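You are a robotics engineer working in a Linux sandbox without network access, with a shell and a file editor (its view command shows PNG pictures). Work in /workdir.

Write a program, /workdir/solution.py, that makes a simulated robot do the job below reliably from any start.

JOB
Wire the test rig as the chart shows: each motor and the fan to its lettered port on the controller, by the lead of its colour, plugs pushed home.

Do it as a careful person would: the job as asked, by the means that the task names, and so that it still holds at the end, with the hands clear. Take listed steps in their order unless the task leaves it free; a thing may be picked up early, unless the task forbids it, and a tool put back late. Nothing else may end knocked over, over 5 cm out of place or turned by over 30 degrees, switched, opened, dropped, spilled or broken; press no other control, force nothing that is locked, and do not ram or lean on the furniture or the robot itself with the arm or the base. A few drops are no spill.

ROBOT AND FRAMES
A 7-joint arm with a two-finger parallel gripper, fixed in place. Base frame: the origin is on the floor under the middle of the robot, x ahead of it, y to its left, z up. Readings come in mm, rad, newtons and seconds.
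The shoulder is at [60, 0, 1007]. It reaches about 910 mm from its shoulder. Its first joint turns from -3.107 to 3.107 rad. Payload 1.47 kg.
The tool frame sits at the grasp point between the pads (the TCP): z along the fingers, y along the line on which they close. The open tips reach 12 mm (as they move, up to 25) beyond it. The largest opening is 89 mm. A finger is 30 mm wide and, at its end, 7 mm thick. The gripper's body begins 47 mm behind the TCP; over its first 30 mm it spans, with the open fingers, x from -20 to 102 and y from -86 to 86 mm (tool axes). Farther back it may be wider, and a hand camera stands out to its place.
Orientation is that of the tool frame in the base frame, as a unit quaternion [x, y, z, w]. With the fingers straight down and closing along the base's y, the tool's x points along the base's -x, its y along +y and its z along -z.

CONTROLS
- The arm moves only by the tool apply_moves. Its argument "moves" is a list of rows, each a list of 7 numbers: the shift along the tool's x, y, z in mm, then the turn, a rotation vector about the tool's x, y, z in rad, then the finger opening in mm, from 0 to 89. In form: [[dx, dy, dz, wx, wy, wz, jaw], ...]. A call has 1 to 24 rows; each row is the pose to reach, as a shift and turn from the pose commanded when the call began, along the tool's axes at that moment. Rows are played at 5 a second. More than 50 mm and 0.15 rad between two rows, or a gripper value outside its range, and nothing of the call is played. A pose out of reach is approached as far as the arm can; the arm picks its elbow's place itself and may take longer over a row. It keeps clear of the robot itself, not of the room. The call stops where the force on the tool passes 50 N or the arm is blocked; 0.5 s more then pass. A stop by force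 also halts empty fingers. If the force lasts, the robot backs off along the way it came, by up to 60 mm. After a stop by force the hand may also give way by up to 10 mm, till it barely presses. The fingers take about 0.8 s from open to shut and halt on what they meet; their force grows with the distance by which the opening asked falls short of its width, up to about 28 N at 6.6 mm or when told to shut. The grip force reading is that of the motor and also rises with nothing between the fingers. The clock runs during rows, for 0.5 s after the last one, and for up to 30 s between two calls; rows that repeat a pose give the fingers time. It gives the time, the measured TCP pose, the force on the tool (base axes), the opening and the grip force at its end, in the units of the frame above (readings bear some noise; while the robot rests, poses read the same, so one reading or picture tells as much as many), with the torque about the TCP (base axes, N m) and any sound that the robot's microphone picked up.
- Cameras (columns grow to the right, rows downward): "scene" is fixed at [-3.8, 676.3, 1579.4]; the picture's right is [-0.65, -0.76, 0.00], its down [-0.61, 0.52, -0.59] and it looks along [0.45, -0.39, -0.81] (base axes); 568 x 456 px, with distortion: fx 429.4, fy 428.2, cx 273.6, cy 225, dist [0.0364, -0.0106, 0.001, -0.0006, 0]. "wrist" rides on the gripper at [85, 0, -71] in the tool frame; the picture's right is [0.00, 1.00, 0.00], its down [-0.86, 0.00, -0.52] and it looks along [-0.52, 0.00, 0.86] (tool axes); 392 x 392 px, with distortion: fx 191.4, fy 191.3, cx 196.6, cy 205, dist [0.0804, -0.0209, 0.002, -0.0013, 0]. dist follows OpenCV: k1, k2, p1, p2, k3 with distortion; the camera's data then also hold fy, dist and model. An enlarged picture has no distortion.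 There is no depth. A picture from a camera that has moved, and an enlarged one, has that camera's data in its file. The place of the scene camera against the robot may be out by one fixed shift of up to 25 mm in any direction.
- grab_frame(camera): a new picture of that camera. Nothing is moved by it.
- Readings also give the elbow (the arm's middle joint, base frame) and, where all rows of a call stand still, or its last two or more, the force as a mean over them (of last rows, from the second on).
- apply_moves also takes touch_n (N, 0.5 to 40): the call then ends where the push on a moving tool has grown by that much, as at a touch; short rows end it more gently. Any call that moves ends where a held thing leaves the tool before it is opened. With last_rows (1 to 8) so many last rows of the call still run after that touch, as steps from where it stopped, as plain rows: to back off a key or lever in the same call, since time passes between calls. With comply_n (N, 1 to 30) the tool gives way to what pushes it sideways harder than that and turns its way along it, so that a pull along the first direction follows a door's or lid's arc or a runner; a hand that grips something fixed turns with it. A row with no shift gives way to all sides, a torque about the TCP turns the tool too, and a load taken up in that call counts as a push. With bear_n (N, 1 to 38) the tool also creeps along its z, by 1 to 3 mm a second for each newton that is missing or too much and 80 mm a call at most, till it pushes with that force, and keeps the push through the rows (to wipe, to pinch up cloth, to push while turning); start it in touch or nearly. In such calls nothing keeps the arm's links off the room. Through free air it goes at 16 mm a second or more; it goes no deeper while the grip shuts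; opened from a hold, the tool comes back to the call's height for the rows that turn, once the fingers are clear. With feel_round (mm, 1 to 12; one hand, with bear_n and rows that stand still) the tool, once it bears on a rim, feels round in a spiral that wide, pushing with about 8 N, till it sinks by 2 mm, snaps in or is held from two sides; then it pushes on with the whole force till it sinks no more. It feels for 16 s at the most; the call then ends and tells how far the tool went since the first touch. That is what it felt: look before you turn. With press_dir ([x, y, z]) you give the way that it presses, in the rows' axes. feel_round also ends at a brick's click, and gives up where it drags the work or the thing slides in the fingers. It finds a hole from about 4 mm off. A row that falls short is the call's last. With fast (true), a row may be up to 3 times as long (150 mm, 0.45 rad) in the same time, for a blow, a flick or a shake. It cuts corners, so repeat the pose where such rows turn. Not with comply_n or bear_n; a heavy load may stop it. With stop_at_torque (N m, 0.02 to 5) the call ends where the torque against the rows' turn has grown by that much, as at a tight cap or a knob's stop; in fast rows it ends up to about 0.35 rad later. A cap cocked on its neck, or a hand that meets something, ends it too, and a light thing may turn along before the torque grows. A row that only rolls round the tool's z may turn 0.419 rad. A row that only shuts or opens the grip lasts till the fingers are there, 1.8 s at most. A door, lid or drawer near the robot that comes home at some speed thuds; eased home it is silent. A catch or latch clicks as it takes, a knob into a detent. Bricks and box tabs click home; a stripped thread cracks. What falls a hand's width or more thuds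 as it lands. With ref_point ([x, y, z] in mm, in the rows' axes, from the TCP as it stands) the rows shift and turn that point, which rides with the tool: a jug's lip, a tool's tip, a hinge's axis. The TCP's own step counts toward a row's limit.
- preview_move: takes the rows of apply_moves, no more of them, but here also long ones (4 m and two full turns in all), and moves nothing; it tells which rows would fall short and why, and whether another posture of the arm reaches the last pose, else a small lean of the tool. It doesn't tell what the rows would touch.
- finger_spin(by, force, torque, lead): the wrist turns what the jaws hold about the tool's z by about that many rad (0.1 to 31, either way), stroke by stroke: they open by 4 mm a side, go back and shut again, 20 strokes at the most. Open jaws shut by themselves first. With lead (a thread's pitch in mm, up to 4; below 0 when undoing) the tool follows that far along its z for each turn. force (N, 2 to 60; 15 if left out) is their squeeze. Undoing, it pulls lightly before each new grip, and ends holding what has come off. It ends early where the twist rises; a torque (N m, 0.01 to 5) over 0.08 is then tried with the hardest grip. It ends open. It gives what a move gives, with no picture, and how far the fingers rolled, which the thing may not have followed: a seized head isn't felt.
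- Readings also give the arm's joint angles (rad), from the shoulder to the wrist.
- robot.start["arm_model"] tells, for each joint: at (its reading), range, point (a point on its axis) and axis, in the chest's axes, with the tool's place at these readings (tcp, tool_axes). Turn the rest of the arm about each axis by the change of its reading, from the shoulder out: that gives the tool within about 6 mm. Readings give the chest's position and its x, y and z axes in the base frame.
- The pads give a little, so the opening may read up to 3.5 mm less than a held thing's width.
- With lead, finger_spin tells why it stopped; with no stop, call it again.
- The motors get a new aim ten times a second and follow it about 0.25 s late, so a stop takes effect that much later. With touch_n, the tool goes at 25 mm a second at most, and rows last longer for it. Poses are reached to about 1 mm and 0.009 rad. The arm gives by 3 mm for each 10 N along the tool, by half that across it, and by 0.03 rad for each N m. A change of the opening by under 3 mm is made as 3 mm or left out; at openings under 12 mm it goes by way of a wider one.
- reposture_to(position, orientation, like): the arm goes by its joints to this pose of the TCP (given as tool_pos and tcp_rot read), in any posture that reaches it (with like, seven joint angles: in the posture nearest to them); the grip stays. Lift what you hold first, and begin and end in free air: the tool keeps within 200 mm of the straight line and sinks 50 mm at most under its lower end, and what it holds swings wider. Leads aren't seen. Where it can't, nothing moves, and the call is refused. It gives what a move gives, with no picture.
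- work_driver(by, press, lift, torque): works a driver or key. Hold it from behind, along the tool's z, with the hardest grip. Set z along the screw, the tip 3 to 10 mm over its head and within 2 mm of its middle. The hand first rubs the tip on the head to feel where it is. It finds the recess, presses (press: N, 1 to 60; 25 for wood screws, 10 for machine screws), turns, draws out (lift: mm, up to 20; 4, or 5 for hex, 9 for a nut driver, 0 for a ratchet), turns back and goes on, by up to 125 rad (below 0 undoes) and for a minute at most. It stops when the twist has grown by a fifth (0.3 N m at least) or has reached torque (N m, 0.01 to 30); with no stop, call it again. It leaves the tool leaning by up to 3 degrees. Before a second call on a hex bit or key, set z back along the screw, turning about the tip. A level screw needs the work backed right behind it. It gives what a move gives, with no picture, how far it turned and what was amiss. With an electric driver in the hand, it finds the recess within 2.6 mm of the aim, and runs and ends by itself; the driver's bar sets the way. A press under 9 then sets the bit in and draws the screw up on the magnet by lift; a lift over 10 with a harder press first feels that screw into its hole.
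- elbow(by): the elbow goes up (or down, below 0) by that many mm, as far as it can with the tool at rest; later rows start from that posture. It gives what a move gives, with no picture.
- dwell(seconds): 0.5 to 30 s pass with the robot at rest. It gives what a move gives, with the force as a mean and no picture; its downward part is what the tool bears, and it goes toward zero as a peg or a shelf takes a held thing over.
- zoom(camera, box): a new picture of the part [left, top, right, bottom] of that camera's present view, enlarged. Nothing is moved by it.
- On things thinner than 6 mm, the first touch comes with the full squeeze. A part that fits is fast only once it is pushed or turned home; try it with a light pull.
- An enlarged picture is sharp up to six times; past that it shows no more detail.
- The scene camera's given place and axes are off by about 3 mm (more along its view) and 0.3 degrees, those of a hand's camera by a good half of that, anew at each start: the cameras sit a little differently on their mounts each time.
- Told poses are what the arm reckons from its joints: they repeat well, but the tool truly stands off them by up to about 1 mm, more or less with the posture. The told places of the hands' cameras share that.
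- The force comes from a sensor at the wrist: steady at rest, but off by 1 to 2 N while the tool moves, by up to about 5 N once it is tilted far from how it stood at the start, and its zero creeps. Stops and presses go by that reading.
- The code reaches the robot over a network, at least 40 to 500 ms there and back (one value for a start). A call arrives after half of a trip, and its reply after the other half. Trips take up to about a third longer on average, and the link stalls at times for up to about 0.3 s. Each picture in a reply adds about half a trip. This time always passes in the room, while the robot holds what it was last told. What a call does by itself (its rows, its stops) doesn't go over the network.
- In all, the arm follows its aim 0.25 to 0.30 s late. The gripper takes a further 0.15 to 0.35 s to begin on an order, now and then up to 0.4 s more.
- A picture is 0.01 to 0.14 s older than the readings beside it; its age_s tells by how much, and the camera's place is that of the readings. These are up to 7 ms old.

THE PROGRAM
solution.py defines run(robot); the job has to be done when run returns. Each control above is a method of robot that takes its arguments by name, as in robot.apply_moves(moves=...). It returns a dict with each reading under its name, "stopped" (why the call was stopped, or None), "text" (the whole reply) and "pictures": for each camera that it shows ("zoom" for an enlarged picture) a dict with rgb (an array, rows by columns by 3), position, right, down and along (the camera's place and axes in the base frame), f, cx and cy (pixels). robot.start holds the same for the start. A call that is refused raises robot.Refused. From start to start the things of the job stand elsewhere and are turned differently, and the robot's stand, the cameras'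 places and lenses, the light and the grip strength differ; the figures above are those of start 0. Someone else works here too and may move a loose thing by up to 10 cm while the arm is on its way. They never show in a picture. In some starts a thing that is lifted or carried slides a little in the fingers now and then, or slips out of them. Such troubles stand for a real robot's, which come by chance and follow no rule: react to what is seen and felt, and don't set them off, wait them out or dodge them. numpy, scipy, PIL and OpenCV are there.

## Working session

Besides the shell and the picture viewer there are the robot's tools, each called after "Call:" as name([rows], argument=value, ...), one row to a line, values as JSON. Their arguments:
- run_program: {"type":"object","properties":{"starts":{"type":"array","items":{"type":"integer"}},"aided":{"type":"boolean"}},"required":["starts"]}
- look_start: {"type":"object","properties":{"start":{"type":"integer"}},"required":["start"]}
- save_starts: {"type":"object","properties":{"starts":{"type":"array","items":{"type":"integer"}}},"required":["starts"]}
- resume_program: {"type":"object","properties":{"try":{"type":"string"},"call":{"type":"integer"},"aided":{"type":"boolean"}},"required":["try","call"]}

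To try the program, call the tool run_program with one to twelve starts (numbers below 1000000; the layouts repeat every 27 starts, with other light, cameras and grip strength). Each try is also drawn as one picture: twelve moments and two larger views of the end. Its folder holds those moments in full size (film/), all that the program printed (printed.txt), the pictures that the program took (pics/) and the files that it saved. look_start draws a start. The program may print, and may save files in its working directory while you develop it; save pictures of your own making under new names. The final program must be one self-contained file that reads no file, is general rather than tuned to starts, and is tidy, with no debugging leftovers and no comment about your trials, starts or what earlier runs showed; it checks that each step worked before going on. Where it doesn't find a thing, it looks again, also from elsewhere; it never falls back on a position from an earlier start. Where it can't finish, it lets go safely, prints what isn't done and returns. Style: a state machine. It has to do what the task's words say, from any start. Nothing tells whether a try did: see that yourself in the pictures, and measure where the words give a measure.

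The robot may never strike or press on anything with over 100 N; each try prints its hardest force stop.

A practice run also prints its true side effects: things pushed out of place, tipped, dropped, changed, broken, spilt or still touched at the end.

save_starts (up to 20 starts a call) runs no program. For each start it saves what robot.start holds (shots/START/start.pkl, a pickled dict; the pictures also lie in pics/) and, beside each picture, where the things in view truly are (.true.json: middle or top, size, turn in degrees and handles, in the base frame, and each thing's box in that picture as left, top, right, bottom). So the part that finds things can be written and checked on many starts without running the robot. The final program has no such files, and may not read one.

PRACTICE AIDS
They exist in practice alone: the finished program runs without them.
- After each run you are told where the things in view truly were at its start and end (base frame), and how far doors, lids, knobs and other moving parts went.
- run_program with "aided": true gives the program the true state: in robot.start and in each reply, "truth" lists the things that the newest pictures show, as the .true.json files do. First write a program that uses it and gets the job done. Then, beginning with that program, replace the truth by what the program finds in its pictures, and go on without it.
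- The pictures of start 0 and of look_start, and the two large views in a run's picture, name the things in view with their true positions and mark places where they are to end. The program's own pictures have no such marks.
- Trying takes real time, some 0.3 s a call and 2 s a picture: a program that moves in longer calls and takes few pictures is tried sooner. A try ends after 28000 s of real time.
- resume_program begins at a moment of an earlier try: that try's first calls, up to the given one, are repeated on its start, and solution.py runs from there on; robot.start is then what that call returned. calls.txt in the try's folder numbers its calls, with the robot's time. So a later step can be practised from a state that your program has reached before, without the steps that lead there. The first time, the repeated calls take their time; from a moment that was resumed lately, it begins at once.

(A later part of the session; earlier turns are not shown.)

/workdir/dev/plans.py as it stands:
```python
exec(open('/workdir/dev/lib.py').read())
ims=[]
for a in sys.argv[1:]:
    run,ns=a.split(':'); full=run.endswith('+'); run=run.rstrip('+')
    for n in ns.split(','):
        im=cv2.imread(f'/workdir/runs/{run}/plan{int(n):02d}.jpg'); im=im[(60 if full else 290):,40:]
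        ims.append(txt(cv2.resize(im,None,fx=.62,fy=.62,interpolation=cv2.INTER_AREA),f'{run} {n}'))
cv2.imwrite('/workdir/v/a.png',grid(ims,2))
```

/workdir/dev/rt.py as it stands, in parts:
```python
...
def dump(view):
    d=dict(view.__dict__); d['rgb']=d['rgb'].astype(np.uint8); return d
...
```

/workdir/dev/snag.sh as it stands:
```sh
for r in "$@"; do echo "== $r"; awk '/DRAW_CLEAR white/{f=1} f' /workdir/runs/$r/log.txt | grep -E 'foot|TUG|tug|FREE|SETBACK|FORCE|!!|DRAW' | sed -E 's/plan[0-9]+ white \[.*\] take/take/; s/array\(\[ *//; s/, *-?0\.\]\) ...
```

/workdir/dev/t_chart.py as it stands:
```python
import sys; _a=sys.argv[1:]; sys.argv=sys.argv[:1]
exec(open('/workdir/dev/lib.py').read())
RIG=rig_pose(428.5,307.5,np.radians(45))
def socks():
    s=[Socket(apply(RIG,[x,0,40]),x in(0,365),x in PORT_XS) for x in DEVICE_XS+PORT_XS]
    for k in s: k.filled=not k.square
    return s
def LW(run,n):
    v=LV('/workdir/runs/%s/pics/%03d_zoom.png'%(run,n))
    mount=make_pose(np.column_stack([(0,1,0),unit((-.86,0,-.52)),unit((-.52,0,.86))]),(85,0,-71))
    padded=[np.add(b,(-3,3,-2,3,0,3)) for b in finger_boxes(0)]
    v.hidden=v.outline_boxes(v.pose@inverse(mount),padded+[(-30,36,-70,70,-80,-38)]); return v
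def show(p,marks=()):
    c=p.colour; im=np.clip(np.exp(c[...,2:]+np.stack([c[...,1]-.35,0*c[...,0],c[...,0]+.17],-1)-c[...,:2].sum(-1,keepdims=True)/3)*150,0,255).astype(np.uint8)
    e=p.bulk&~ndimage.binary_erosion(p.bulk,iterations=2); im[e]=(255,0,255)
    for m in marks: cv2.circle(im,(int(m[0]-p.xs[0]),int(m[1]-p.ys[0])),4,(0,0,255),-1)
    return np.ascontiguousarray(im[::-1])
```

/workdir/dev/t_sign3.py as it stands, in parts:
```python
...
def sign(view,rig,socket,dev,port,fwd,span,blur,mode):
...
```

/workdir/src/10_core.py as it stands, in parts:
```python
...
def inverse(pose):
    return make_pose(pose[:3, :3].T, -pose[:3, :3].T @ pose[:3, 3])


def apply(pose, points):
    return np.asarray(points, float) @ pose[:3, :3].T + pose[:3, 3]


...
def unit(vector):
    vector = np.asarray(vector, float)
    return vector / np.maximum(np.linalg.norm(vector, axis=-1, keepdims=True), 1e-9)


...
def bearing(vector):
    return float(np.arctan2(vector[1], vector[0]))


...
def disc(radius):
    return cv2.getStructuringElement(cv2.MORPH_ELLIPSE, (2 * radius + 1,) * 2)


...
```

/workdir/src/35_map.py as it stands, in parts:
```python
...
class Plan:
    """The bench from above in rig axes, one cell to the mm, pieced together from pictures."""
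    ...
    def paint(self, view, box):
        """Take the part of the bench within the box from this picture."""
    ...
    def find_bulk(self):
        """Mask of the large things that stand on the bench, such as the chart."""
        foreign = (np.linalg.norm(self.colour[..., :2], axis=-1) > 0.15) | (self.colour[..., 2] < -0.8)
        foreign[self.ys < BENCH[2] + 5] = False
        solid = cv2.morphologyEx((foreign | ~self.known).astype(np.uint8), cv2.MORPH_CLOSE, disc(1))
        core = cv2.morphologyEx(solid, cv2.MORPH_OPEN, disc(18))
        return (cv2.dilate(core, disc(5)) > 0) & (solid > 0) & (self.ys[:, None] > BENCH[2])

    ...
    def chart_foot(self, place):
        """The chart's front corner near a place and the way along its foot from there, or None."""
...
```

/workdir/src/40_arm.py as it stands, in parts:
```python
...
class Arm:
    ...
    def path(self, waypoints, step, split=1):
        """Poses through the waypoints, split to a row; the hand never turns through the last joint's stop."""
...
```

Call:
run_program(starts=[644,671,698,725,752,779,806,833])

```text
start 644: the program ran to its end; ended at 581 s after 356 calls; force stops 0; side effects: wi white lead a is still touched; picture: runs/059_start644/film.png
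truly, at the start (base frame, mm): red lead middle [307.0, 341.0, 743.0]; red plug middle [108.0, 503.0, 746.0], turned 50.0 degrees; red plug middle [508.0, 182.0, 746.0], turned -128.0 degrees; green lead middle [158.0, 459.0, 743.0]; green plug middle [4.0, 550.0, 746.0], turned 59.0 degrees; green plug middle [312.0, 367.0, 746.0], turned -121.0 degrees; blue lead middle [533.0, 109.0, 743.0]; blue plug middle [408.0, 237.0, 746.0], turned 46.0 degrees; blue plug middle [652.0, -25.0, 746.0], turned -141.0 degrees; yellow lead middle [539.0, 398.0, 743.0]; yellow plug middle [346.0, 567.0, 746.0], turned 49.0 degrees; yellow plug middle [732.0, 229.0, 746.0], turned -131.0 degrees; white lead middle [603.0, 407.0, 744.0]; white plug middle [424.0, 623.0, 747.0], turned 47.0 degrees; white plug middle [786.0, 194.0, 746.0], turned -139.0 degrees
truly, at the end (base frame, mm): red lead middle [293.0, 307.0, 745.0]; red plug middle [118.0, 477.0, 746.0], turned 28.0 degrees; red plug middle [510.0, 181.0, 746.0], turned -128.0 degrees; green lead middle [253.0, 341.0, 760.0]; green plug middle [285.0, 433.0, 780.0], turned -46.0 degrees; green plug middle [363.0, 356.0, 780.0], turned -45.0 degrees; blue lead middle [533.0, 109.0, 743.0]; blue plug middle [408.0, 237.0, 746.0], turned 46.0 degrees; blue plug middle [652.0, -25.0, 746.0], turned -141.0 degrees; yellow lead middle [425.0, 144.0, 756.0]; yellow plug middle [391.0, 327.0, 780.0], turned -44.0 degrees; yellow plug middle [614.0, 104.0, 781.0], turned -45.0 degrees; white lead middle [310.0, 438.0, 770.0]; white plug middle [73.0, 521.0, 810.0], turned 48.0 degrees; white plug middle [565.0, 364.0, 746.0], turned -121.0 degrees; folded green t-shirt middle [-13.0, 751.0, 771.0], turned -44.0 degrees
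Setback in push_back: the chart's foot does not show
Setback in push_back: the chart's foot does not show
Setback in push_back: the chart's foot does not show
Setback in push_back: the chart's foot does not show
Setback in push_back: the chart's foot does not show
Setback in push_back: the chart's foot does not show
Setback in push_back: the chart's foot does not show
Setback in push_back: the chart's foot does not show

start 671: the program ran to its end; ended at 661 s after 390 calls; force stops 0; side effects: wi white lead a is still touched; picture: runs/059_start671/film.png
truly, at the start (base frame, mm): red lead middle [307.0, 341.0, 743.0]; red plug middle [108.0, 503.0, 746.0], turned 50.0 degrees; red plug middle [508.0, 182.0, 746.0], turned -128.0 degrees; green lead middle [158.0, 459.0, 743.0]; green plug middle [4.0, 550.0, 746.0], turned 59.0 degrees; green plug middle [312.0, 367.0, 746.0], turned -121.0 degrees; blue lead middle [533.0, 109.0, 743.0]; blue plug middle [408.0, 237.0, 746.0], turned 46.0 degrees; blue plug middle [652.0, -25.0, 746.0], turned -141.0 degrees; yellow lead middle [539.0, 398.0, 743.0]; yellow plug middle [346.0, 567.0, 746.0], turned 49.0 degrees; yellow plug middle [732.0, 229.0, 746.0], turned -131.0 degrees; white lead middle [603.0, 407.0, 744.0]; white plug middle [424.0, 623.0, 747.0], turned 47.0 degrees; white plug middle [786.0, 194.0, 746.0], turned -139.0 degrees
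truly, at the end (base frame, mm): red lead middle [303.0, 328.0, 752.0]; red plug middle [112.0, 493.0, 746.0], turned 50.0 degrees; red plug middle [509.0, 181.0, 746.0], turned -125.0 degrees; green lead middle [255.0, 336.0, 760.0]; green plug middle [285.0, 434.0, 780.0], turned -45.0 degrees; green plug middle [362.0, 356.0, 780.0], turned -46.0 degrees; blue lead middle [533.0, 109.0, 743.0]; blue plug middle [408.0, 237.0, 746.0], turned 46.0 degrees; blue plug middle [652.0, -25.0, 746.0], turned -141.0 degrees; yellow lead middle [424.0, 144.0, 756.0]; yellow plug middle [391.0, 327.0, 780.0], turned -44.0 degrees; yellow plug middle [614.0, 104.0, 781.0], turned -45.0 degrees; white lead middle [324.0, 442.0, 774.0]; white plug middle [79.0, 514.0, 809.0], turned 61.0 degrees; white plug middle [575.0, 350.0, 746.0], turned -126.0 degrees; folded green t-shirt middle [-13.0, 751.0, 771.0], turned -44.0 degrees
Setback in pick: stopped in row 2: the held thing left the tool; the commanded pose is now the measured one

start 698: the program ran to its end; ended at 666 s after 348 calls; force stops 0; side effects: wi white lead a is still touched; picture: runs/059_start698/film.png
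truly, at the start (base frame, mm): red lead middle [307.0, 341.0, 743.0]; red plug middle [108.0, 503.0, 746.0], turned 50.0 degrees; red plug middle [508.0, 182.0, 746.0], turned -128.0 degrees; green lead middle [158.0, 459.0, 743.0]; green plug middle [4.0, 550.0, 746.0], turned 59.0 degrees; green plug middle [312.0, 367.0, 746.0], turned -121.0 degrees; blue lead middle [533.0, 109.0, 743.0]; blue plug middle [408.0, 237.0, 746.0], turned 46.0 degrees; blue plug middle [652.0, -25.0, 746.0], turned -141.0 degrees; yellow lead middle [539.0, 398.0, 743.0]; yellow plug middle [346.0, 567.0, 746.0], turned 49.0 degrees; yellow plug middle [732.0, 229.0, 746.0], turned -131.0 degrees; white lead middle [603.0, 407.0, 744.0]; white plug middle [424.0, 623.0, 747.0], turned 47.0 degrees; white plug middle [786.0, 194.0, 746.0], turned -139.0 degrees; wiring chart middle [707.0, 507.0, 873.0], turned -32.0 degrees
truly, at the end (base frame, mm): red lead middle [297.0, 310.0, 742.0]; red plug middle [133.0, 477.0, 746.0], turned 17.0 degrees; green lead middle [262.0, 331.0, 761.0]; green plug middle [285.0, 433.0, 780.0], turned -46.0 degrees; green plug middle [363.0, 356.0, 780.0], turned -45.0 degrees; blue lead middle [533.0, 109.0, 743.0]; blue plug middle [408.0, 237.0, 746.0], turned 46.0 degrees; yellow lead middle [424.0, 145.0, 756.0]; yellow plug middle [391.0, 327.0, 781.0], turned -45.0 degrees; white lead middle [314.0, 439.0, 769.0]; white plug middle [75.0, 515.0, 807.0], turned 45.0 degrees; white plug middle [568.0, 367.0, 746.0], turned -122.0 degrees; folded green t-shirt middle [-13.0, 751.0, 771.0], turned -44.0 degrees; folded green t-shirt middle [-14.0, 756.0, 750.0], turned -46.0 degrees

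start 725: the program ran to its end; ended at 621 s after 349 calls; force stops 0; side effects: wi white lead b is still touched; picture: runs/059_start725/film.png
truly, at the start (base frame, mm): red lead middle [307.0, 341.0, 743.0]; red plug middle [108.0, 503.0, 746.0], turned 50.0 degrees; green lead middle [158.0, 459.0, 743.0]; green plug middle [4.0, 550.0, 746.0], turned 59.0 degrees; green plug middle [312.0, 367.0, 746.0], turned -121.0 degrees; blue lead middle [533.0, 109.0, 743.0]; blue plug middle [408.0, 237.0, 746.0], turned 46.0 degrees; blue plug middle [652.0, -25.0, 746.0], turned -141.0 degrees; yellow lead middle [539.0, 398.0, 743.0]; yellow plug middle [346.0, 567.0, 746.0], turned 49.0 degrees; yellow plug middle [732.0, 229.0, 746.0], turned -131.0 degrees; white lead middle [603.0, 407.0, 744.0]; white plug middle [424.0, 623.0, 747.0], turned 47.0 degrees; white plug middle [786.0, 194.0, 746.0], turned -139.0 degrees; folded green t-shirt middle [-13.0, 751.0, 771.0], turned -44.0 degrees
truly, at the end (base frame, mm): red lead middle [310.0, 335.0, 756.0]; red plug middle [112.0, 492.0, 746.0], turned 56.0 degrees; green lead middle [255.0, 336.0, 761.0]; green plug middle [285.0, 434.0, 780.0], turned -45.0 degrees; green plug middle [362.0, 356.0, 780.0], turned -45.0 degrees; blue plug middle [408.0, 237.0, 746.0], turned 46.0 degrees; yellow lead middle [424.0, 145.0, 755.0]; yellow plug middle [391.0, 327.0, 780.0], turned -45.0 degrees; white lead middle [325.0, 442.0, 775.0]; white plug middle [77.0, 519.0, 749.0], turned 42.0 degrees; white plug middle [578.0, 359.0, 806.0], turned -123.0 degrees; wiring chart middle [710.0, 524.0, 873.0], turned -38.0 degrees

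start 752: the program ran to its end; ended at 565 s after 333 calls; force stops 0; side effects: wi white lead b is still touched; picture: runs/059_start752/film.png
truly, at the start (base frame, mm): red lead middle [307.0, 341.0, 743.0]; red plug middle [108.0, 503.0, 746.0], turned 50.0 degrees; red plug middle [508.0, 182.0, 746.0], turned -128.0 degrees; green lead middle [158.0, 459.0, 743.0]; green plug middle [4.0, 550.0, 746.0], turned 59.0 degrees; green plug middle [312.0, 367.0, 746.0], turned -121.0 degrees; blue lead middle [533.0, 109.0, 743.0]; blue plug middle [408.0, 237.0, 746.0], turned 46.0 degrees; blue plug middle [652.0, -25.0, 746.0], turned -141.0 degrees; yellow lead middle [539.0, 398.0, 743.0]; yellow plug middle [346.0, 567.0, 746.0], turned 49.0 degrees; yellow plug middle [732.0, 229.0, 746.0], turned -131.0 degrees; white lead middle [603.0, 407.0, 744.0]; white plug middle [424.0, 623.0, 747.0], turned 47.0 degrees; white plug middle [786.0, 194.0, 746.0], turned -139.0 degrees
truly, at the end (base frame, mm): red lead middle [294.0, 308.0, 742.0]; red plug middle [133.0, 481.0, 746.0], turned 17.0 degrees; red plug middle [508.0, 182.0, 746.0], turned -129.0 degrees; green lead middle [263.0, 331.0, 761.0]; green plug middle [285.0, 434.0, 780.0], turned -45.0 degrees; green plug middle [363.0, 355.0, 780.0], turned -45.0 degrees; blue lead middle [533.0, 109.0, 743.0]; blue plug middle [408.0, 237.0, 746.0], turned 46.0 degrees; blue plug middle [652.0, -25.0, 746.0], turned -141.0 degrees; yellow lead middle [425.0, 144.0, 755.0]; yellow plug middle [391.0, 327.0, 780.0], turned -44.0 degrees; yellow plug middle [614.0, 105.0, 780.0], turned -45.0 degrees; white lead middle [311.0, 438.0, 773.0]; white plug middle [567.0, 374.0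, 805.0], turned -120.0 degrees; wiring chart middle [714.0, 504.0, 873.0], turned -32.0 degrees

start 779: the program ran to its end; ended at 561 s after 338 calls; force stops 0; side effects: wi white lead b is still touched; picture: runs/059_start779/film.png
truly, at the start (base frame, mm): red lead middle [307.0, 341.0, 743.0]; red plug middle [108.0, 503.0, 746.0], turned 50.0 degrees; red plug middle [508.0, 182.0, 746.0], turned -128.0 degrees; green lead middle [158.0, 459.0, 743.0]; green plug middle [4.0, 550.0, 746.0], turned 59.0 degrees; green plug middle [312.0, 367.0, 746.0], turned -121.0 degrees; blue lead middle [533.0, 109.0, 743.0]; blue plug middle [408.0, 237.0, 746.0], turned 46.0 degrees; blue plug middle [652.0, -25.0, 746.0], turned -141.0 degrees; yellow lead middle [539.0, 398.0, 743.0]; yellow plug middle [346.0, 567.0, 746.0], turned 49.0 degrees; yellow plug middle [732.0, 229.0, 746.0], turned -131.0 degrees; white lead middle [603.0, 407.0, 744.0]; white plug middle [424.0, 623.0, 747.0], turned 47.0 degrees; white plug middle [786.0, 194.0, 746.0], turned -139.0 degrees
truly, at the end (base frame, mm): red lead middle [301.0, 319.0, 742.0]; red plug middle [129.0, 486.0, 746.0], turned 24.0 degrees; red plug middle [508.0, 182.0, 746.0], turned -130.0 degrees; green lead middle [263.0, 330.0, 761.0]; green plug middle [284.0, 434.0, 780.0], turned -46.0 degrees; green plug middle [363.0, 355.0, 780.0], turned -44.0 degrees; blue lead middle [533.0, 109.0, 743.0]; blue plug middle [408.0, 237.0, 746.0], turned 46.0 degrees; yellow lead middle [425.0, 144.0, 755.0]; yellow plug middle [391.0, 327.0, 780.0], turned -45.0 degrees; yellow plug middle [614.0, 105.0, 780.0], turned -45.0 degrees; white lead middle [434.0, 387.0, 795.0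]; white plug middle [194.0, 417.0, 750.0], turned 73.0 degrees; white plug middle [679.0, 270.0, 805.0], turned -121.0 degrees; wiring chart middle [719.0, 511.0, 873.0], turned -33.0 degrees

start 806: the program ran to its end; ended at 605 s after 344 calls; force stops 0; side effects: wi white lead a is still touched; picture: runs/059_start806/film.png
truly, at the start (base frame, mm): red lead middle [307.0, 341.0, 743.0]; red plug middle [108.0, 503.0, 746.0], turned 50.0 degrees; red plug middle [508.0, 182.0, 746.0], turned -128.0 degrees; green lead middle [158.0, 459.0, 743.0]; green plug middle [4.0, 550.0, 746.0], turned 59.0 degrees; green plug middle [312.0, 367.0, 746.0], turned -121.0 degrees; blue lead middle [533.0, 109.0, 743.0]; blue plug middle [408.0, 237.0, 746.0], turned 46.0 degrees; blue plug middle [652.0, -25.0, 746.0], turned -141.0 degrees; yellow lead middle [539.0, 398.0, 743.0]; yellow plug middle [346.0, 567.0, 746.0], turned 49.0 degrees; yellow plug middle [732.0, 229.0, 746.0], turned -131.0 degrees; white lead middle [603.0, 407.0, 744.0]; white plug middle [424.0, 623.0, 747.0], turned 47.0 degrees; white plug middle [786.0, 194.0, 746.0], turned -139.0 degrees; folded green t-shirt middle [-13.0, 751.0, 771.0], turned -44.0 degrees
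truly, at the end (base frame, mm): red lead middle [302.0, 327.0, 751.0]; red plug middle [111.0, 493.0, 746.0], turned 51.0 degrees; red plug middle [510.0, 181.0, 746.0], turned -125.0 degrees; green lead middle [254.0, 337.0, 760.0]; green plug middle [285.0, 434.0, 780.0], turned -45.0 degrees; green plug middle [362.0, 356.0, 780.0], turned -47.0 degrees; blue lead middle [533.0, 109.0, 743.0]; blue plug middle [408.0, 237.0, 746.0], turned 46.0 degrees; blue plug middle [652.0, -25.0, 746.0], turned -141.0 degrees; yellow lead middle [425.0, 144.0, 756.0]; yellow plug middle [391.0, 327.0, 780.0], turned -45.0 degrees; yellow plug middle [614.0, 105.0, 781.0], turned -45.0 degrees; white lead middle [316.0, 434.0, 771.0]; white plug middle [73.0, 521.0, 807.0], turned 45.0 degrees; white plug middle [574.0, 366.0, 746.0], turned -122.0 degrees; folded green t-shirt middle [-13.0, 751.0, 771.0], turned -44.0 degrees

start 833: the program ran to its end; ended at 590 s after 331 calls; force stops 0; side effects: wi white lead b is still touched; picture: runs/059_start833/film.png
truly, at the start (base frame, mm): red lead middle [307.0, 341.0, 743.0]; red plug middle [108.0, 503.0, 746.0], turned 50.0 degrees; red plug middle [508.0, 182.0, 746.0], turned -128.0 degrees; green lead middle [158.0, 459.0, 743.0]; green plug middle [4.0, 550.0, 746.0], turned 59.0 degrees; green plug middle [312.0, 367.0, 746.0], turned -121.0 degrees; blue lead middle [533.0, 109.0, 743.0]; blue plug middle [408.0, 237.0, 746.0], turned 46.0 degrees; blue plug middle [652.0, -25.0, 746.0], turned -141.0 degrees; yellow lead middle [539.0, 398.0, 743.0]; yellow plug middle [346.0, 567.0, 746.0], turned 49.0 degrees; yellow plug middle [732.0, 229.0, 746.0], turned -131.0 degrees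; white lead middle [603.0, 407.0, 744.0]; white plug middle [424.0, 623.0, 747.0], turned 47.0 degrees; white plug middle [786.0, 194.0, 746.0], turned -139.0 degrees
truly, at the end (base frame, mm): red lead middle [299.0, 312.0, 742.0]; red plug middle [510.0, 181.0, 746.0], turned -131.0 degrees; green lead middle [262.0, 330.0, 762.0]; blue lead middle [533.0, 109.0, 743.0]; blue plug middle [408.0, 237.0, 746.0], turned 46.0 degrees; blue plug middle [652.0, -25.0, 746.0], turned -141.0 degrees; yellow lead middle [424.0, 144.0, 755.0]; yellow plug middle [614.0, 104.0, 780.0], turned -45.0 degrees; white lead middle [536.0, 339.0, 759.0]; white plug middle [779.0, 222.0, 806.0], turned -107.0 degrees; wiring chart middle [710.0, 496.0, 873.0], turned -35.0 degrees
```

```bash
cd /workdir; dev/snag.sh $(cd runs; ls -d 059_*) | sed 's/SETBACK Setback("the chart.s foot does not show") ;//g' | cut -c1-520; grep -E 'plan[0-9]+' runs/059_start644/log.txt | tail -14 | cut -c1-12 | paste -sd' '; python3 dev/plans.py 059_start644+:14,15,16,17,18,22
```

```text
== 059_start644
381 DRAW_CLEAR white; foot (-166., 159., 16); foot (-182., 195., 11); foot (-124., 207., 12); take (-198.0 266.0 6.0 h150 u0 r0) cost 9.9 weak to 0 TUG;477 TUG white; tug False (-306.8 -130.6 87.9 h-147 u0 r-180) [-0.1 0.1 0.3]; foot None;  foot None;  foot None;  foot None;  foot None;  foot None;  foot None;  foot None; FREE 2 True;
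== 059_start671
466 DRAW_CLEAR white; foot (-188., 168., 13); foot (-198., 193., 10); foot (-124., 210., 11); take (-226.0 214.0 6.0 h174 u0 r0) cost 4.0 firm to 0 TUG;554 TUG white; tug False (-296.1 -128.7 89.0 h-147 u-0 r-180) [-0.1 0.2 -0.1]; foot (-75., 92., 27); foot (-173., 199., 10); foot (-125., 209., 11);FREE 2 False;
== 059_start698
460 DRAW_CLEAR white; foot (-165., 159., 16); foot (-181., 191., 12); foot (-120., 203., 13); take (-212.0 232.0 6.0 h168 u0 r0) cost 0.4 firm to 0 TUG;550 TUG white; tug False (-297.2 -128.7 89.7 h-147 u0 r-180) [-0.2 -0.1 -0.1]; foot (-123., 92., 24); foot (-182., 191., 10); foot (-123., 206., 10);FREE 2 False;
== 059_start725
456 DRAW_CLEAR white; foot (-165., 157., 16); foot (-182., 191., 12); foot (-122., 204., 12); take (-208.0 240.0 6.0 h156 u0 r0) cost 1.5 firm to 0 TUG;544 TUG white; tug False (-295.9 -129.3 87.4 h-147 u-0 r-180) [0. 0.3 0.3]; foot (-149., 233., 7);FREE 2 False;
== 059_start752
370 DRAW_CLEAR white; foot (-165., 159., 16); foot (-182., 193., 12); foot (-126., 205., 12); take (-196.0 266.0 6.0 h150 u0 r0) cost 11.1 weak to 0 TUG;460 TUG white; tug False (-298.3 -129.9 87.4 h-148 u-0 r180) [ 0.8 0. -0.2]; foot (-88., 93., 28); foot (-161., 198., 12); foot (-122., 206., 12);FREE 2 False;
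== 059_start779
361 DRAW_CLEAR white; foot (-164., 159., 16); foot (-181., 193., 11); foot (-122., 206., 12); take (-208.0 242.0 6.0 h168 u0 r0) cost 1.5 firm to 0 TUG;441 TUG white; tug True (-135.8 -27.4 70.8 h-146 u-1 r178) [ 4.9 8.2 -2.3]; foot (-138., 45., 32); foot (-282., 180., 6); foot (-276., 186., 9); foot (-124., 215., 12);FREE 2 False;
== 059_start806
442 DRAW_CLEAR white; foot (-165., 160., 16); foot (-182., 193., 12); foot (-124., 205., 12); take (-218.0 224.0 6.0 h168 u0 r0) cost 0.4 firm to 0 TUG;532 TUG white; tug False (-300.1 -130.1 87.9 h-147 u0 r180) [ 1.2 -0.6 0.2]; foot (-154., 219., 9);FREE 2 False;
== 059_start833
400 DRAW_CLEAR white; foot (-166., 158., 16); foot (-181., 188., 12); foot (-121., 204., 13); take (-204.0 240.0 6.0 h162 u0 r0) cost 1.5 firm to 0 TUG;486 TUG white; !! 500.3 stopped in row 16: the force on the tool changed by as much as was asked; the commanded pose now lie; tug True (-139.3 -43.7 81.5 h-147 u-1 r178) [0.2 0.3 0.4]; foot (-121., 92., 24); foot (-180., 191., 10); foot (-124., 206., 10);FREE 2 False;
   plan06 wh    plan07 wh    plan09 wh    plan11 wh    plan13 wh    plan14 wh    plan15 wh    plan16 wh    plan17 wh    plan18 wh    plan19 wh    plan20 wh    plan21 wh    plan22 wh
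```

View /workdir/runs/059_start644/film.png

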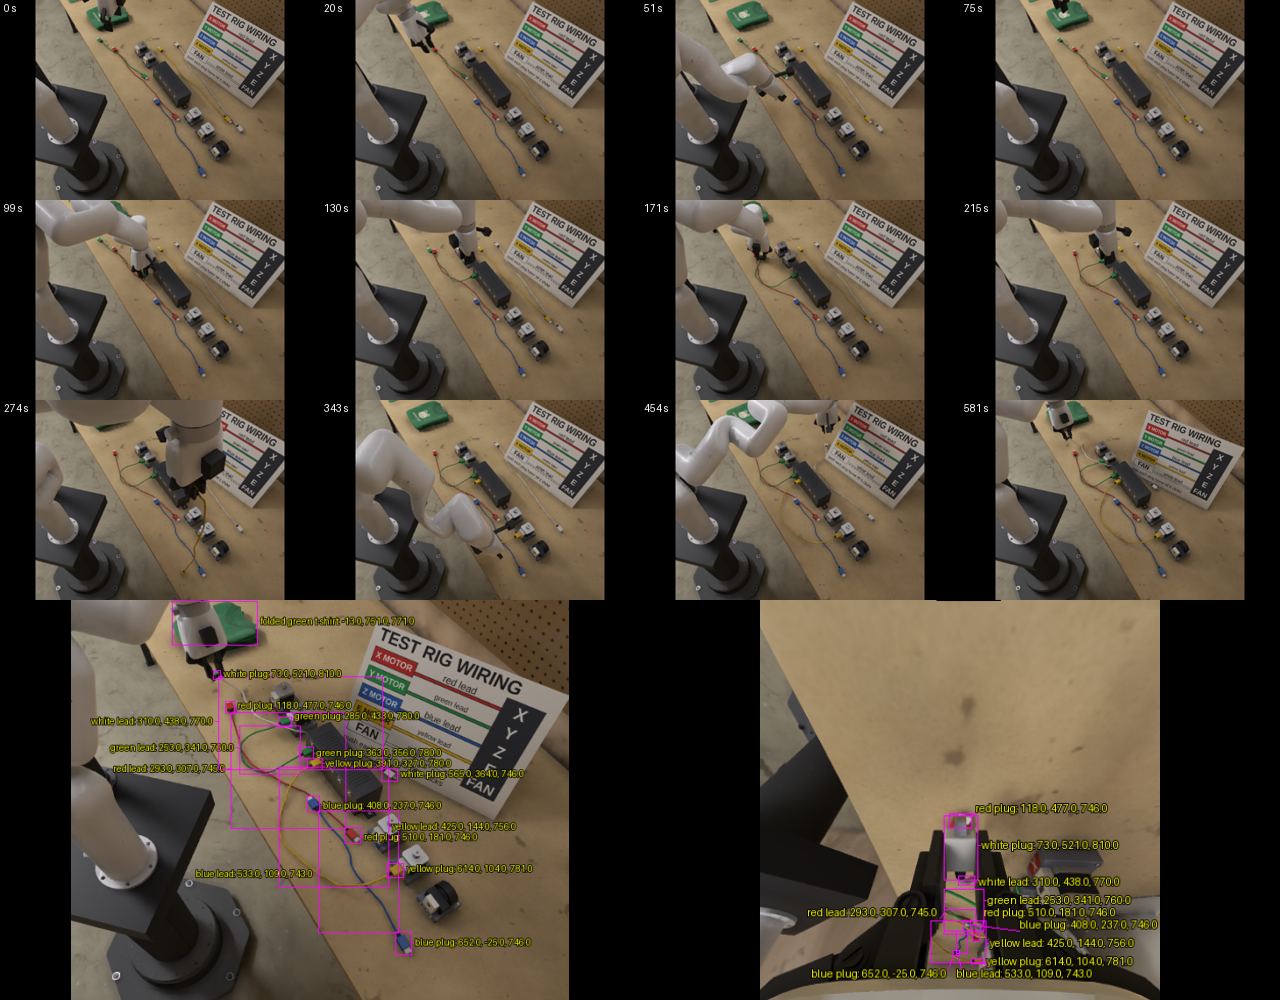

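```bash
cd /workdir; awk '/PUSH_BACK/{print}' runs/059_start644/log.txt | paste -sd' '; grep zoom runs/059_start644/calls.txt | tail -22 | paste -sd' '; grep -n "def bench_colour" -A14 src/*.py; grep -n "def log_colour" -A8 src/*.py
```

```text
390 PUSH_BACK white 407 PUSH_BACK white 424 PUSH_BACK white 508 PUSH_BACK white 514 PUSH_BACK white 519 PUSH_BACK white 524 PUSH_BACK white 528 PUSH_BACK white 533 PUSH_BACK white 537 PUSH_BACK white 542 PUSH_BACK white
282 454.6 s zoom 287 468.8 s zoom 291 473.9 s zoom 294 477.0 s zoom 302 511.3 s zoom 306 515.9 s zoom 310 520.8 s zoom 314 525.4 s zoom 318 530.1 s zoom 322 534.4 s zoom 326 539.1 s zoom 330 543.8 s zoom 334 548.9 s zoom 336 551.3 s zoom 338 553.9 s zoom 340 556.6 s zoom 342 558.8 s zoom 344 561.0 s zoom 347 569.7 s zoom 349 571.7 s zoom 353 577.6 s zoom 356 581.0 s zoom
src/10_core.py:184:def bench_colour(rgb):
src/10_core.py-185-    """Log colour of the wooden bench: the middle of the brighter tan pixels."""
src/10_core.py-186-    logs = log_colour(rgb).reshape(-1, 3)
src/10_core.py-187-    tan = logs[(abs(logs[:, 0] - 0.17) < 0.15) & (abs(logs[:, 1] + 0.38) < 0.18)]
src/10_core.py-188-    if len(tan) < 50:
src/10_core.py-189-        return np.median(logs, 0)
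src/10_core.py-190-    return np.median(tan[tan[:, 2] >= np.percentile(tan[:, 2], 40)], 0)
src/10_core.py-191-
src/10_core.py-192-
src/10_core.py-193-def disc(radius):
src/10_core.py-194-    return cv2.getStructuringElement(cv2.MORPH_ELLIPSE, (2 * radius + 1,) * 2)
src/10_core.py-195-
src/10_core.py-196-
src/10_core.py-197-def ramp(value, low, high):
src/10_core.py-198-    return np.clip((value - low) / (high - low), 0, 1)
src/10_core.py:177:def log_colour(rgb):
src/10_core.py-178-    """Log chroma (red/green, blue/green) and log brightness."""
src/10_core.py-179-    logs = np.log(np.asarray(rgb, np.float32) + 8)
src/10_core.py-180-    red, green, blue = logs[..., 0], logs[..., 1], logs[..., 2]
src/10_core.py-181-    return np.stack([red - green, blue - green, (red + green + blue) / 3], -1)
src/10_core.py-182-
src/10_core.py-183-
src/10_core.py-184-def bench_colour(rgb):
src/10_core.py-185-    """Log colour of the wooden bench: the middle of the brighter tan pixels."""
```

```bash
cd /workdir; cat > /tmp/c.py <<'E'
exec(open('/workdir/dev/t_chart.py').read())
p=Plan(RIG,socks()); ims=[]
home=np.array([-126.,204,0]); tile=(home[0]-210,home[0]+210,10,315)
for n in (302,306,310):
    v=LW('059_start644',n); p.fresh[:]=False; p.paint(v,tile); print(p.chart_foot(home))
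    ims.append(np.vstack([show(p)[:420,150:800],cv2.resize(v.rgb.astype(np.uint8)[...,::-1],(650,650))[:500]]))
cv2.imwrite('/workdir/v/a.png',np.hstack(ims))
E
python3 /tmp/c.py
```

```text
Traceback (most recent call last):
  File "/tmp/c.py", line 5, in <module>
    v=LW('059_start644',n); p.fresh[:]=False; p.paint(v,tile); print(p.chart_foot(home))
  File "<string>", line 9, in LW
  File "<string>", line 11, in LV
FileNotFoundError: [Errno 2] No such file or directory: '/workdir/runs/059_start644/pics/302_zoom.json'
```

View /workdir/v/a.png

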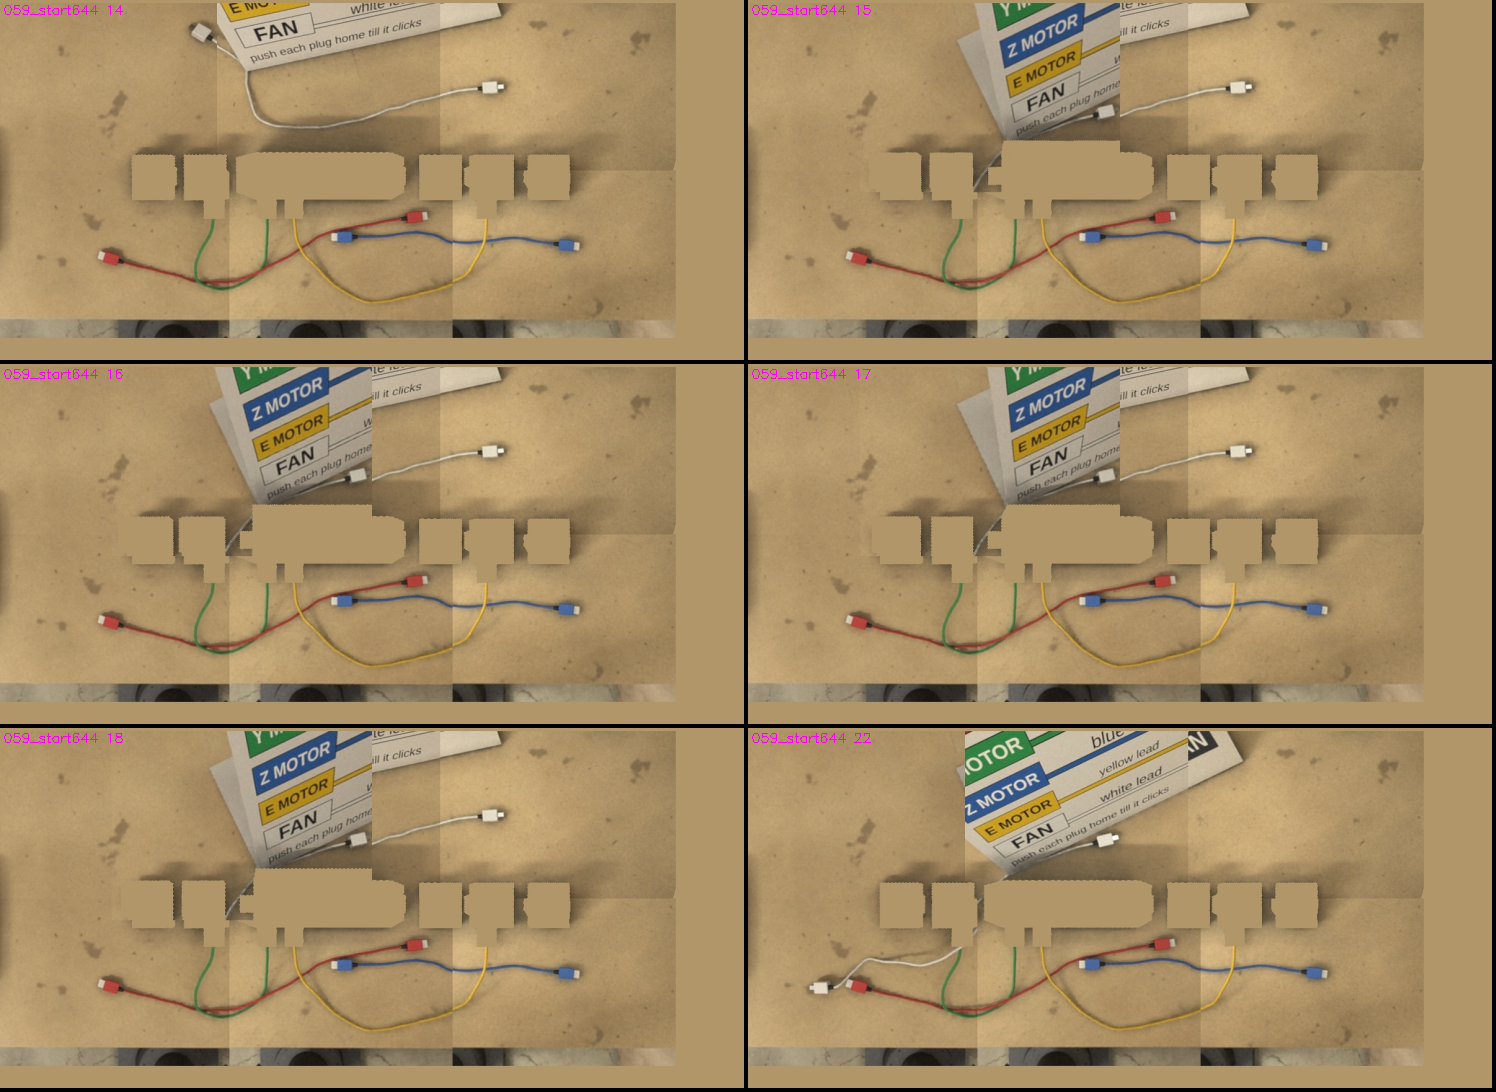

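```bash
cd /workdir; ls runs/059_start644/pics | grep png | tail -22 | paste -sd' '; ls runs/057_start644/pics | grep png | wc -l;  grep -c zoom runs/057_start644/calls.txt; cat runs/059_start644/pics/$(ls runs/059_start644/pics | grep json | tail -1) | head -c 900
```

```text
324_zoom.png 329_zoom.png 333_zoom.png 336_zoom.png 345_zoom.png 349_zoom.png 353_zoom.png 357_zoom.png 362_zoom.png 366_zoom.png 370_zoom.png 374_zoom.png 378_zoom.png 380_zoom.png 383_zoom.png 385_zoom.png 387_zoom.png 389_zoom.png 392_zoom.png 394_zoom.png 398_zoom.png 401_zoom.png
199
195
{"position": [-1.9, 588.4, 875.1], "right": [0.6734, 0.7392, 0.0043], "down": [0.507, -0.466, 0.7252], "along": [0.538, -0.4861, -0.6885], "f": 1139.0, "cx": 205.1, "cy": 1.6, "age_s": 0.108}
```

```bash
cd /workdir; cat > dev/t_foot.py <<'E'
exec(open('/workdir/dev/t_chart.py').read())
import glob,json,os,pickle
home=np.array([-126.,204,0]); tile=(home[0]-210,home[0]+210,10,315)
def cases():
    if os.path.exists('/tmp/foot.pkl'): return pickle.load(open('/tmp/foot.pkl','rb'))
    out=[]
    for d in sorted(glob.glob('/workdir/runs/05[5679]_*')):
        for f in sorted(glob.glob(d+'/pics/*_zoom.json')):
            q=apply(inverse(RIG),json.load(open(f))['position'])
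            if abs(q[2]-450)<8 and abs(q[1]+30)<8 and -170<q[0]<-80:
                p=Plan(RIG,socks()); p.known[:]=True
                p.paint(LW(os.path.basename(d),int(os.path.basename(f)[:3])),tile)
                out.append((os.path.basename(d)[1:].replace('_start','/')+':'+os.path.basename(f)[:3],p.colour.astype(np.float16),p.fresh))
    pickle.dump(out,open('/tmp/foot.pkl','wb')); return out
def plan(c):
    p=Plan(RIG,socks()); p.known[:]=True; p.colour=c[1].astype(np.float32); p.fresh=c[2]; p.bulk=p.find_bulk(); return p
def fmt(r): return 'None' if r is None else '%d,%d,%.0f'%(*r[0][:2],np.degrees(bearing(r[1])))
E
cat > /tmp/c.py <<'E'
exec(open('/workdir/dev/t_foot.py').read())
def new(self,place):
    inward = -np.sign(place[0])
    lit = (self.bulk & self.fresh & (np.linalg.norm(self.colour[..., :2], axis=-1) > 0.15)).astype(np.uint8)
    lit = cv2.morphologyEx(cv2.morphologyEx(lit, cv2.MORPH_CLOSE, disc(1)), cv2.MORPH_OPEN, disc(5))
    mask = (lit>0) & (self.ys[:, None] > 0) & (abs(self.xs - place[0]) < 200)
    self.m=mask
    front = np.column_stack([self.xs, self.ys[mask.argmax(0)], 0 * self.xs])[mask.any(0)]
    inner = front[inward * (front[:, 0] - place[0]) > 50]
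    if len(inner) < 60: return None
    slope, offset = stats.siegelslopes(inner[:, 1], inner[:, 0])
    foot = front[abs(front[:, :2] @ (-slope, 1) - offset) < 4]
    return (foot[np.argmin(inward * foot[:, 0])], inward * unit([1, slope, 0])) if len(foot) > 100 else None
cs=cases(); print(len(cs)); ims=[]
for c in cs:
    p=plan(c); a,b=p.chart_foot(home),new(p,home)
    if a is None or b is None or np.linalg.norm(a[0]-b[0])>8 or np.linalg.norm(a[1]-b[1])>.03:
        print(c[0],fmt(a),fmt(b)); im=show(p,[r[0] for r in (a,b) if r is not None]); e=(p.m&~ndimage.binary_erosion(p.m))[::-1]; im[e]=(0,255,0)
        im=im[50:390,220:650].copy(); cv2.putText(im,c[0],(0,330),0,.5,(255,0,0)); ims.append(im)
ims=ims[::max(1,len(ims)//8)][:8]; ims+=[ims[0]*0]*(-len(ims)%4)
cv2.imwrite('/workdir/v/a.png',np.vstack([np.hstack(ims[i:i+4]) for i in range(0,len(ims),4)]))
E
python3 /tmp/c.py
```

```text
162
57/455:502 -109,88,25 -98,92,25
57/644:521 -199,104,45 -176,127,45
57/644:525 -199,104,45 -165,138,45
59/644:345 None -76,93,27
59/644:349 None -77,93,27
59/644:362 None -78,93,27
59/644:370 None -75,93,27
```

View /workdir/v/a.png

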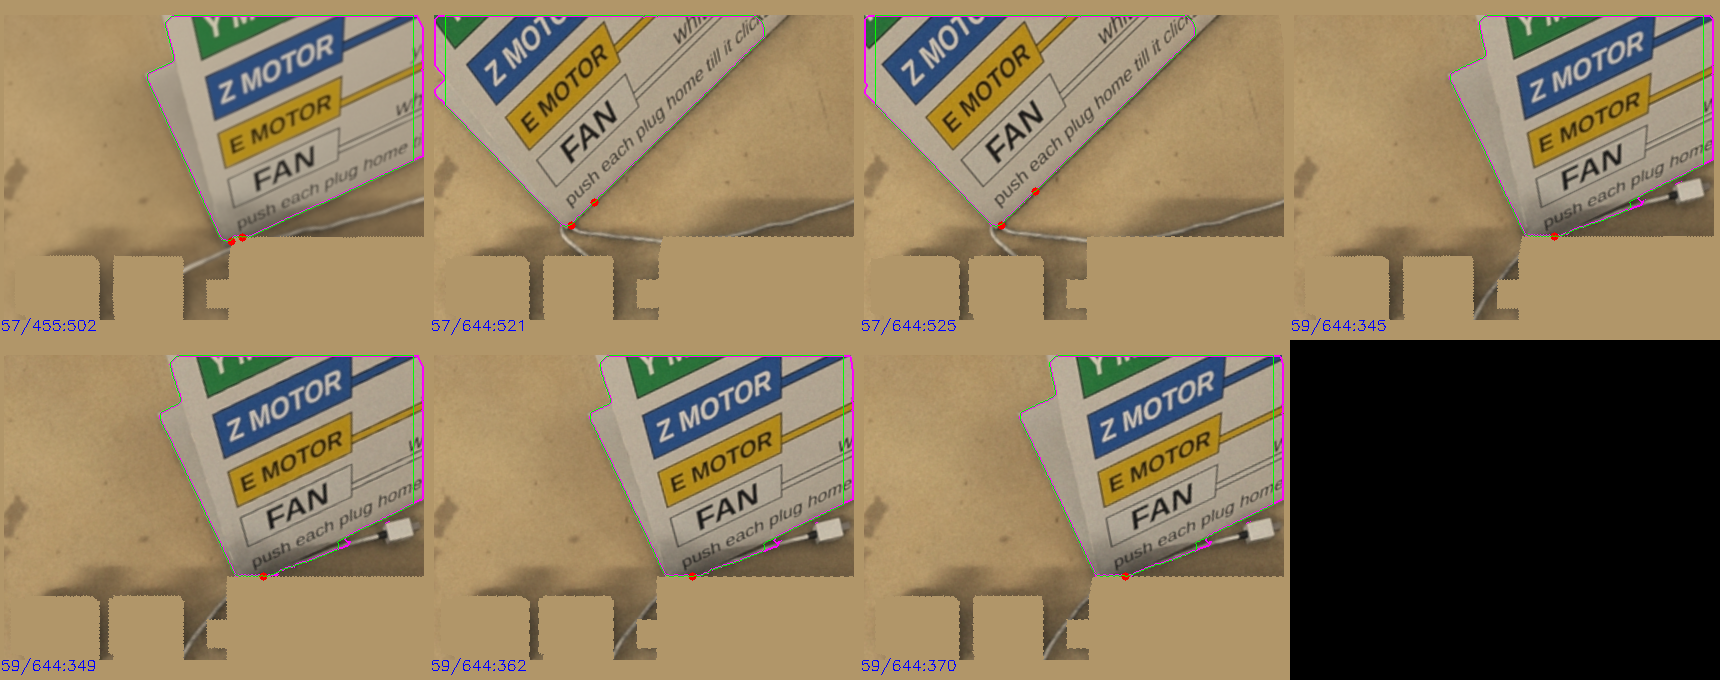

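```bash
cd /workdir; cat > /tmp/c.py <<'E'
exec(open('/workdir/dev/t_foot.py').read())
def new(self,place):
    inward = -np.sign(place[0])
    mask = self.bulk & self.fresh & (self.ys[:, None] > 0) & (abs(self.xs - place[0]) < 200)
    front = np.column_stack([self.xs, self.ys[mask.argmax(0)], 0 * self.xs])[mask.any(0)]
    inner = front[inward * (front[:, 0] - place[0]) > 50]
    if len(inner) < 60: return None,0
    slope, offset = stats.siegelslopes(inner[:, 1], inner[:, 0])
    foot = front[abs(front[:, :2] @ (-slope, 1) - offset) < 4]
    return (foot[np.argmin(inward * foot[:, 0])], inward * unit([1, slope, 0])),len(foot)
for c in cases():
    r,n=new(plan(c),home)
    if n<150: print(c[0],fmt(r),n,end=' | ')
E
python3 /tmp/c.py
```

```text
55/293:341 -146,56,38 145 | 57/536:494 -75,93,28 122 | 59/644:345 -80,93,23 97 | 59/644:349 -77,93,25 74 | 59/644:353 -76,93,27 104 | 59/644:357 -79,93,25 108 | 59/644:362 -80,93,25 77 | 59/644:366 -77,93,27 104 | 59/644:370 -80,93,24 73 | 59/644:374 -76,93,27 103 | 59/671:399 -69,93,27 106 | 59/752:338 -87,94,28 139 | 59/779:337 -141,45,32 131 | 
```

```bash
cd /workdir; sed -i 's/if len(foot) > 100 else None/if len(foot) > 50 else None/' src/35_map.py; grep -n "len(foot)" src/35_map.py; awk 'length>120' src/*.py; cp -r src /tmp/src_v60; dev/build.sh dev/rt.py dev/trace.py
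```

```text
107:        return (foot[np.argmin(inward * foot[:, 0])], inward * unit([1, slope, 0])) if len(foot) > 50 else None
```

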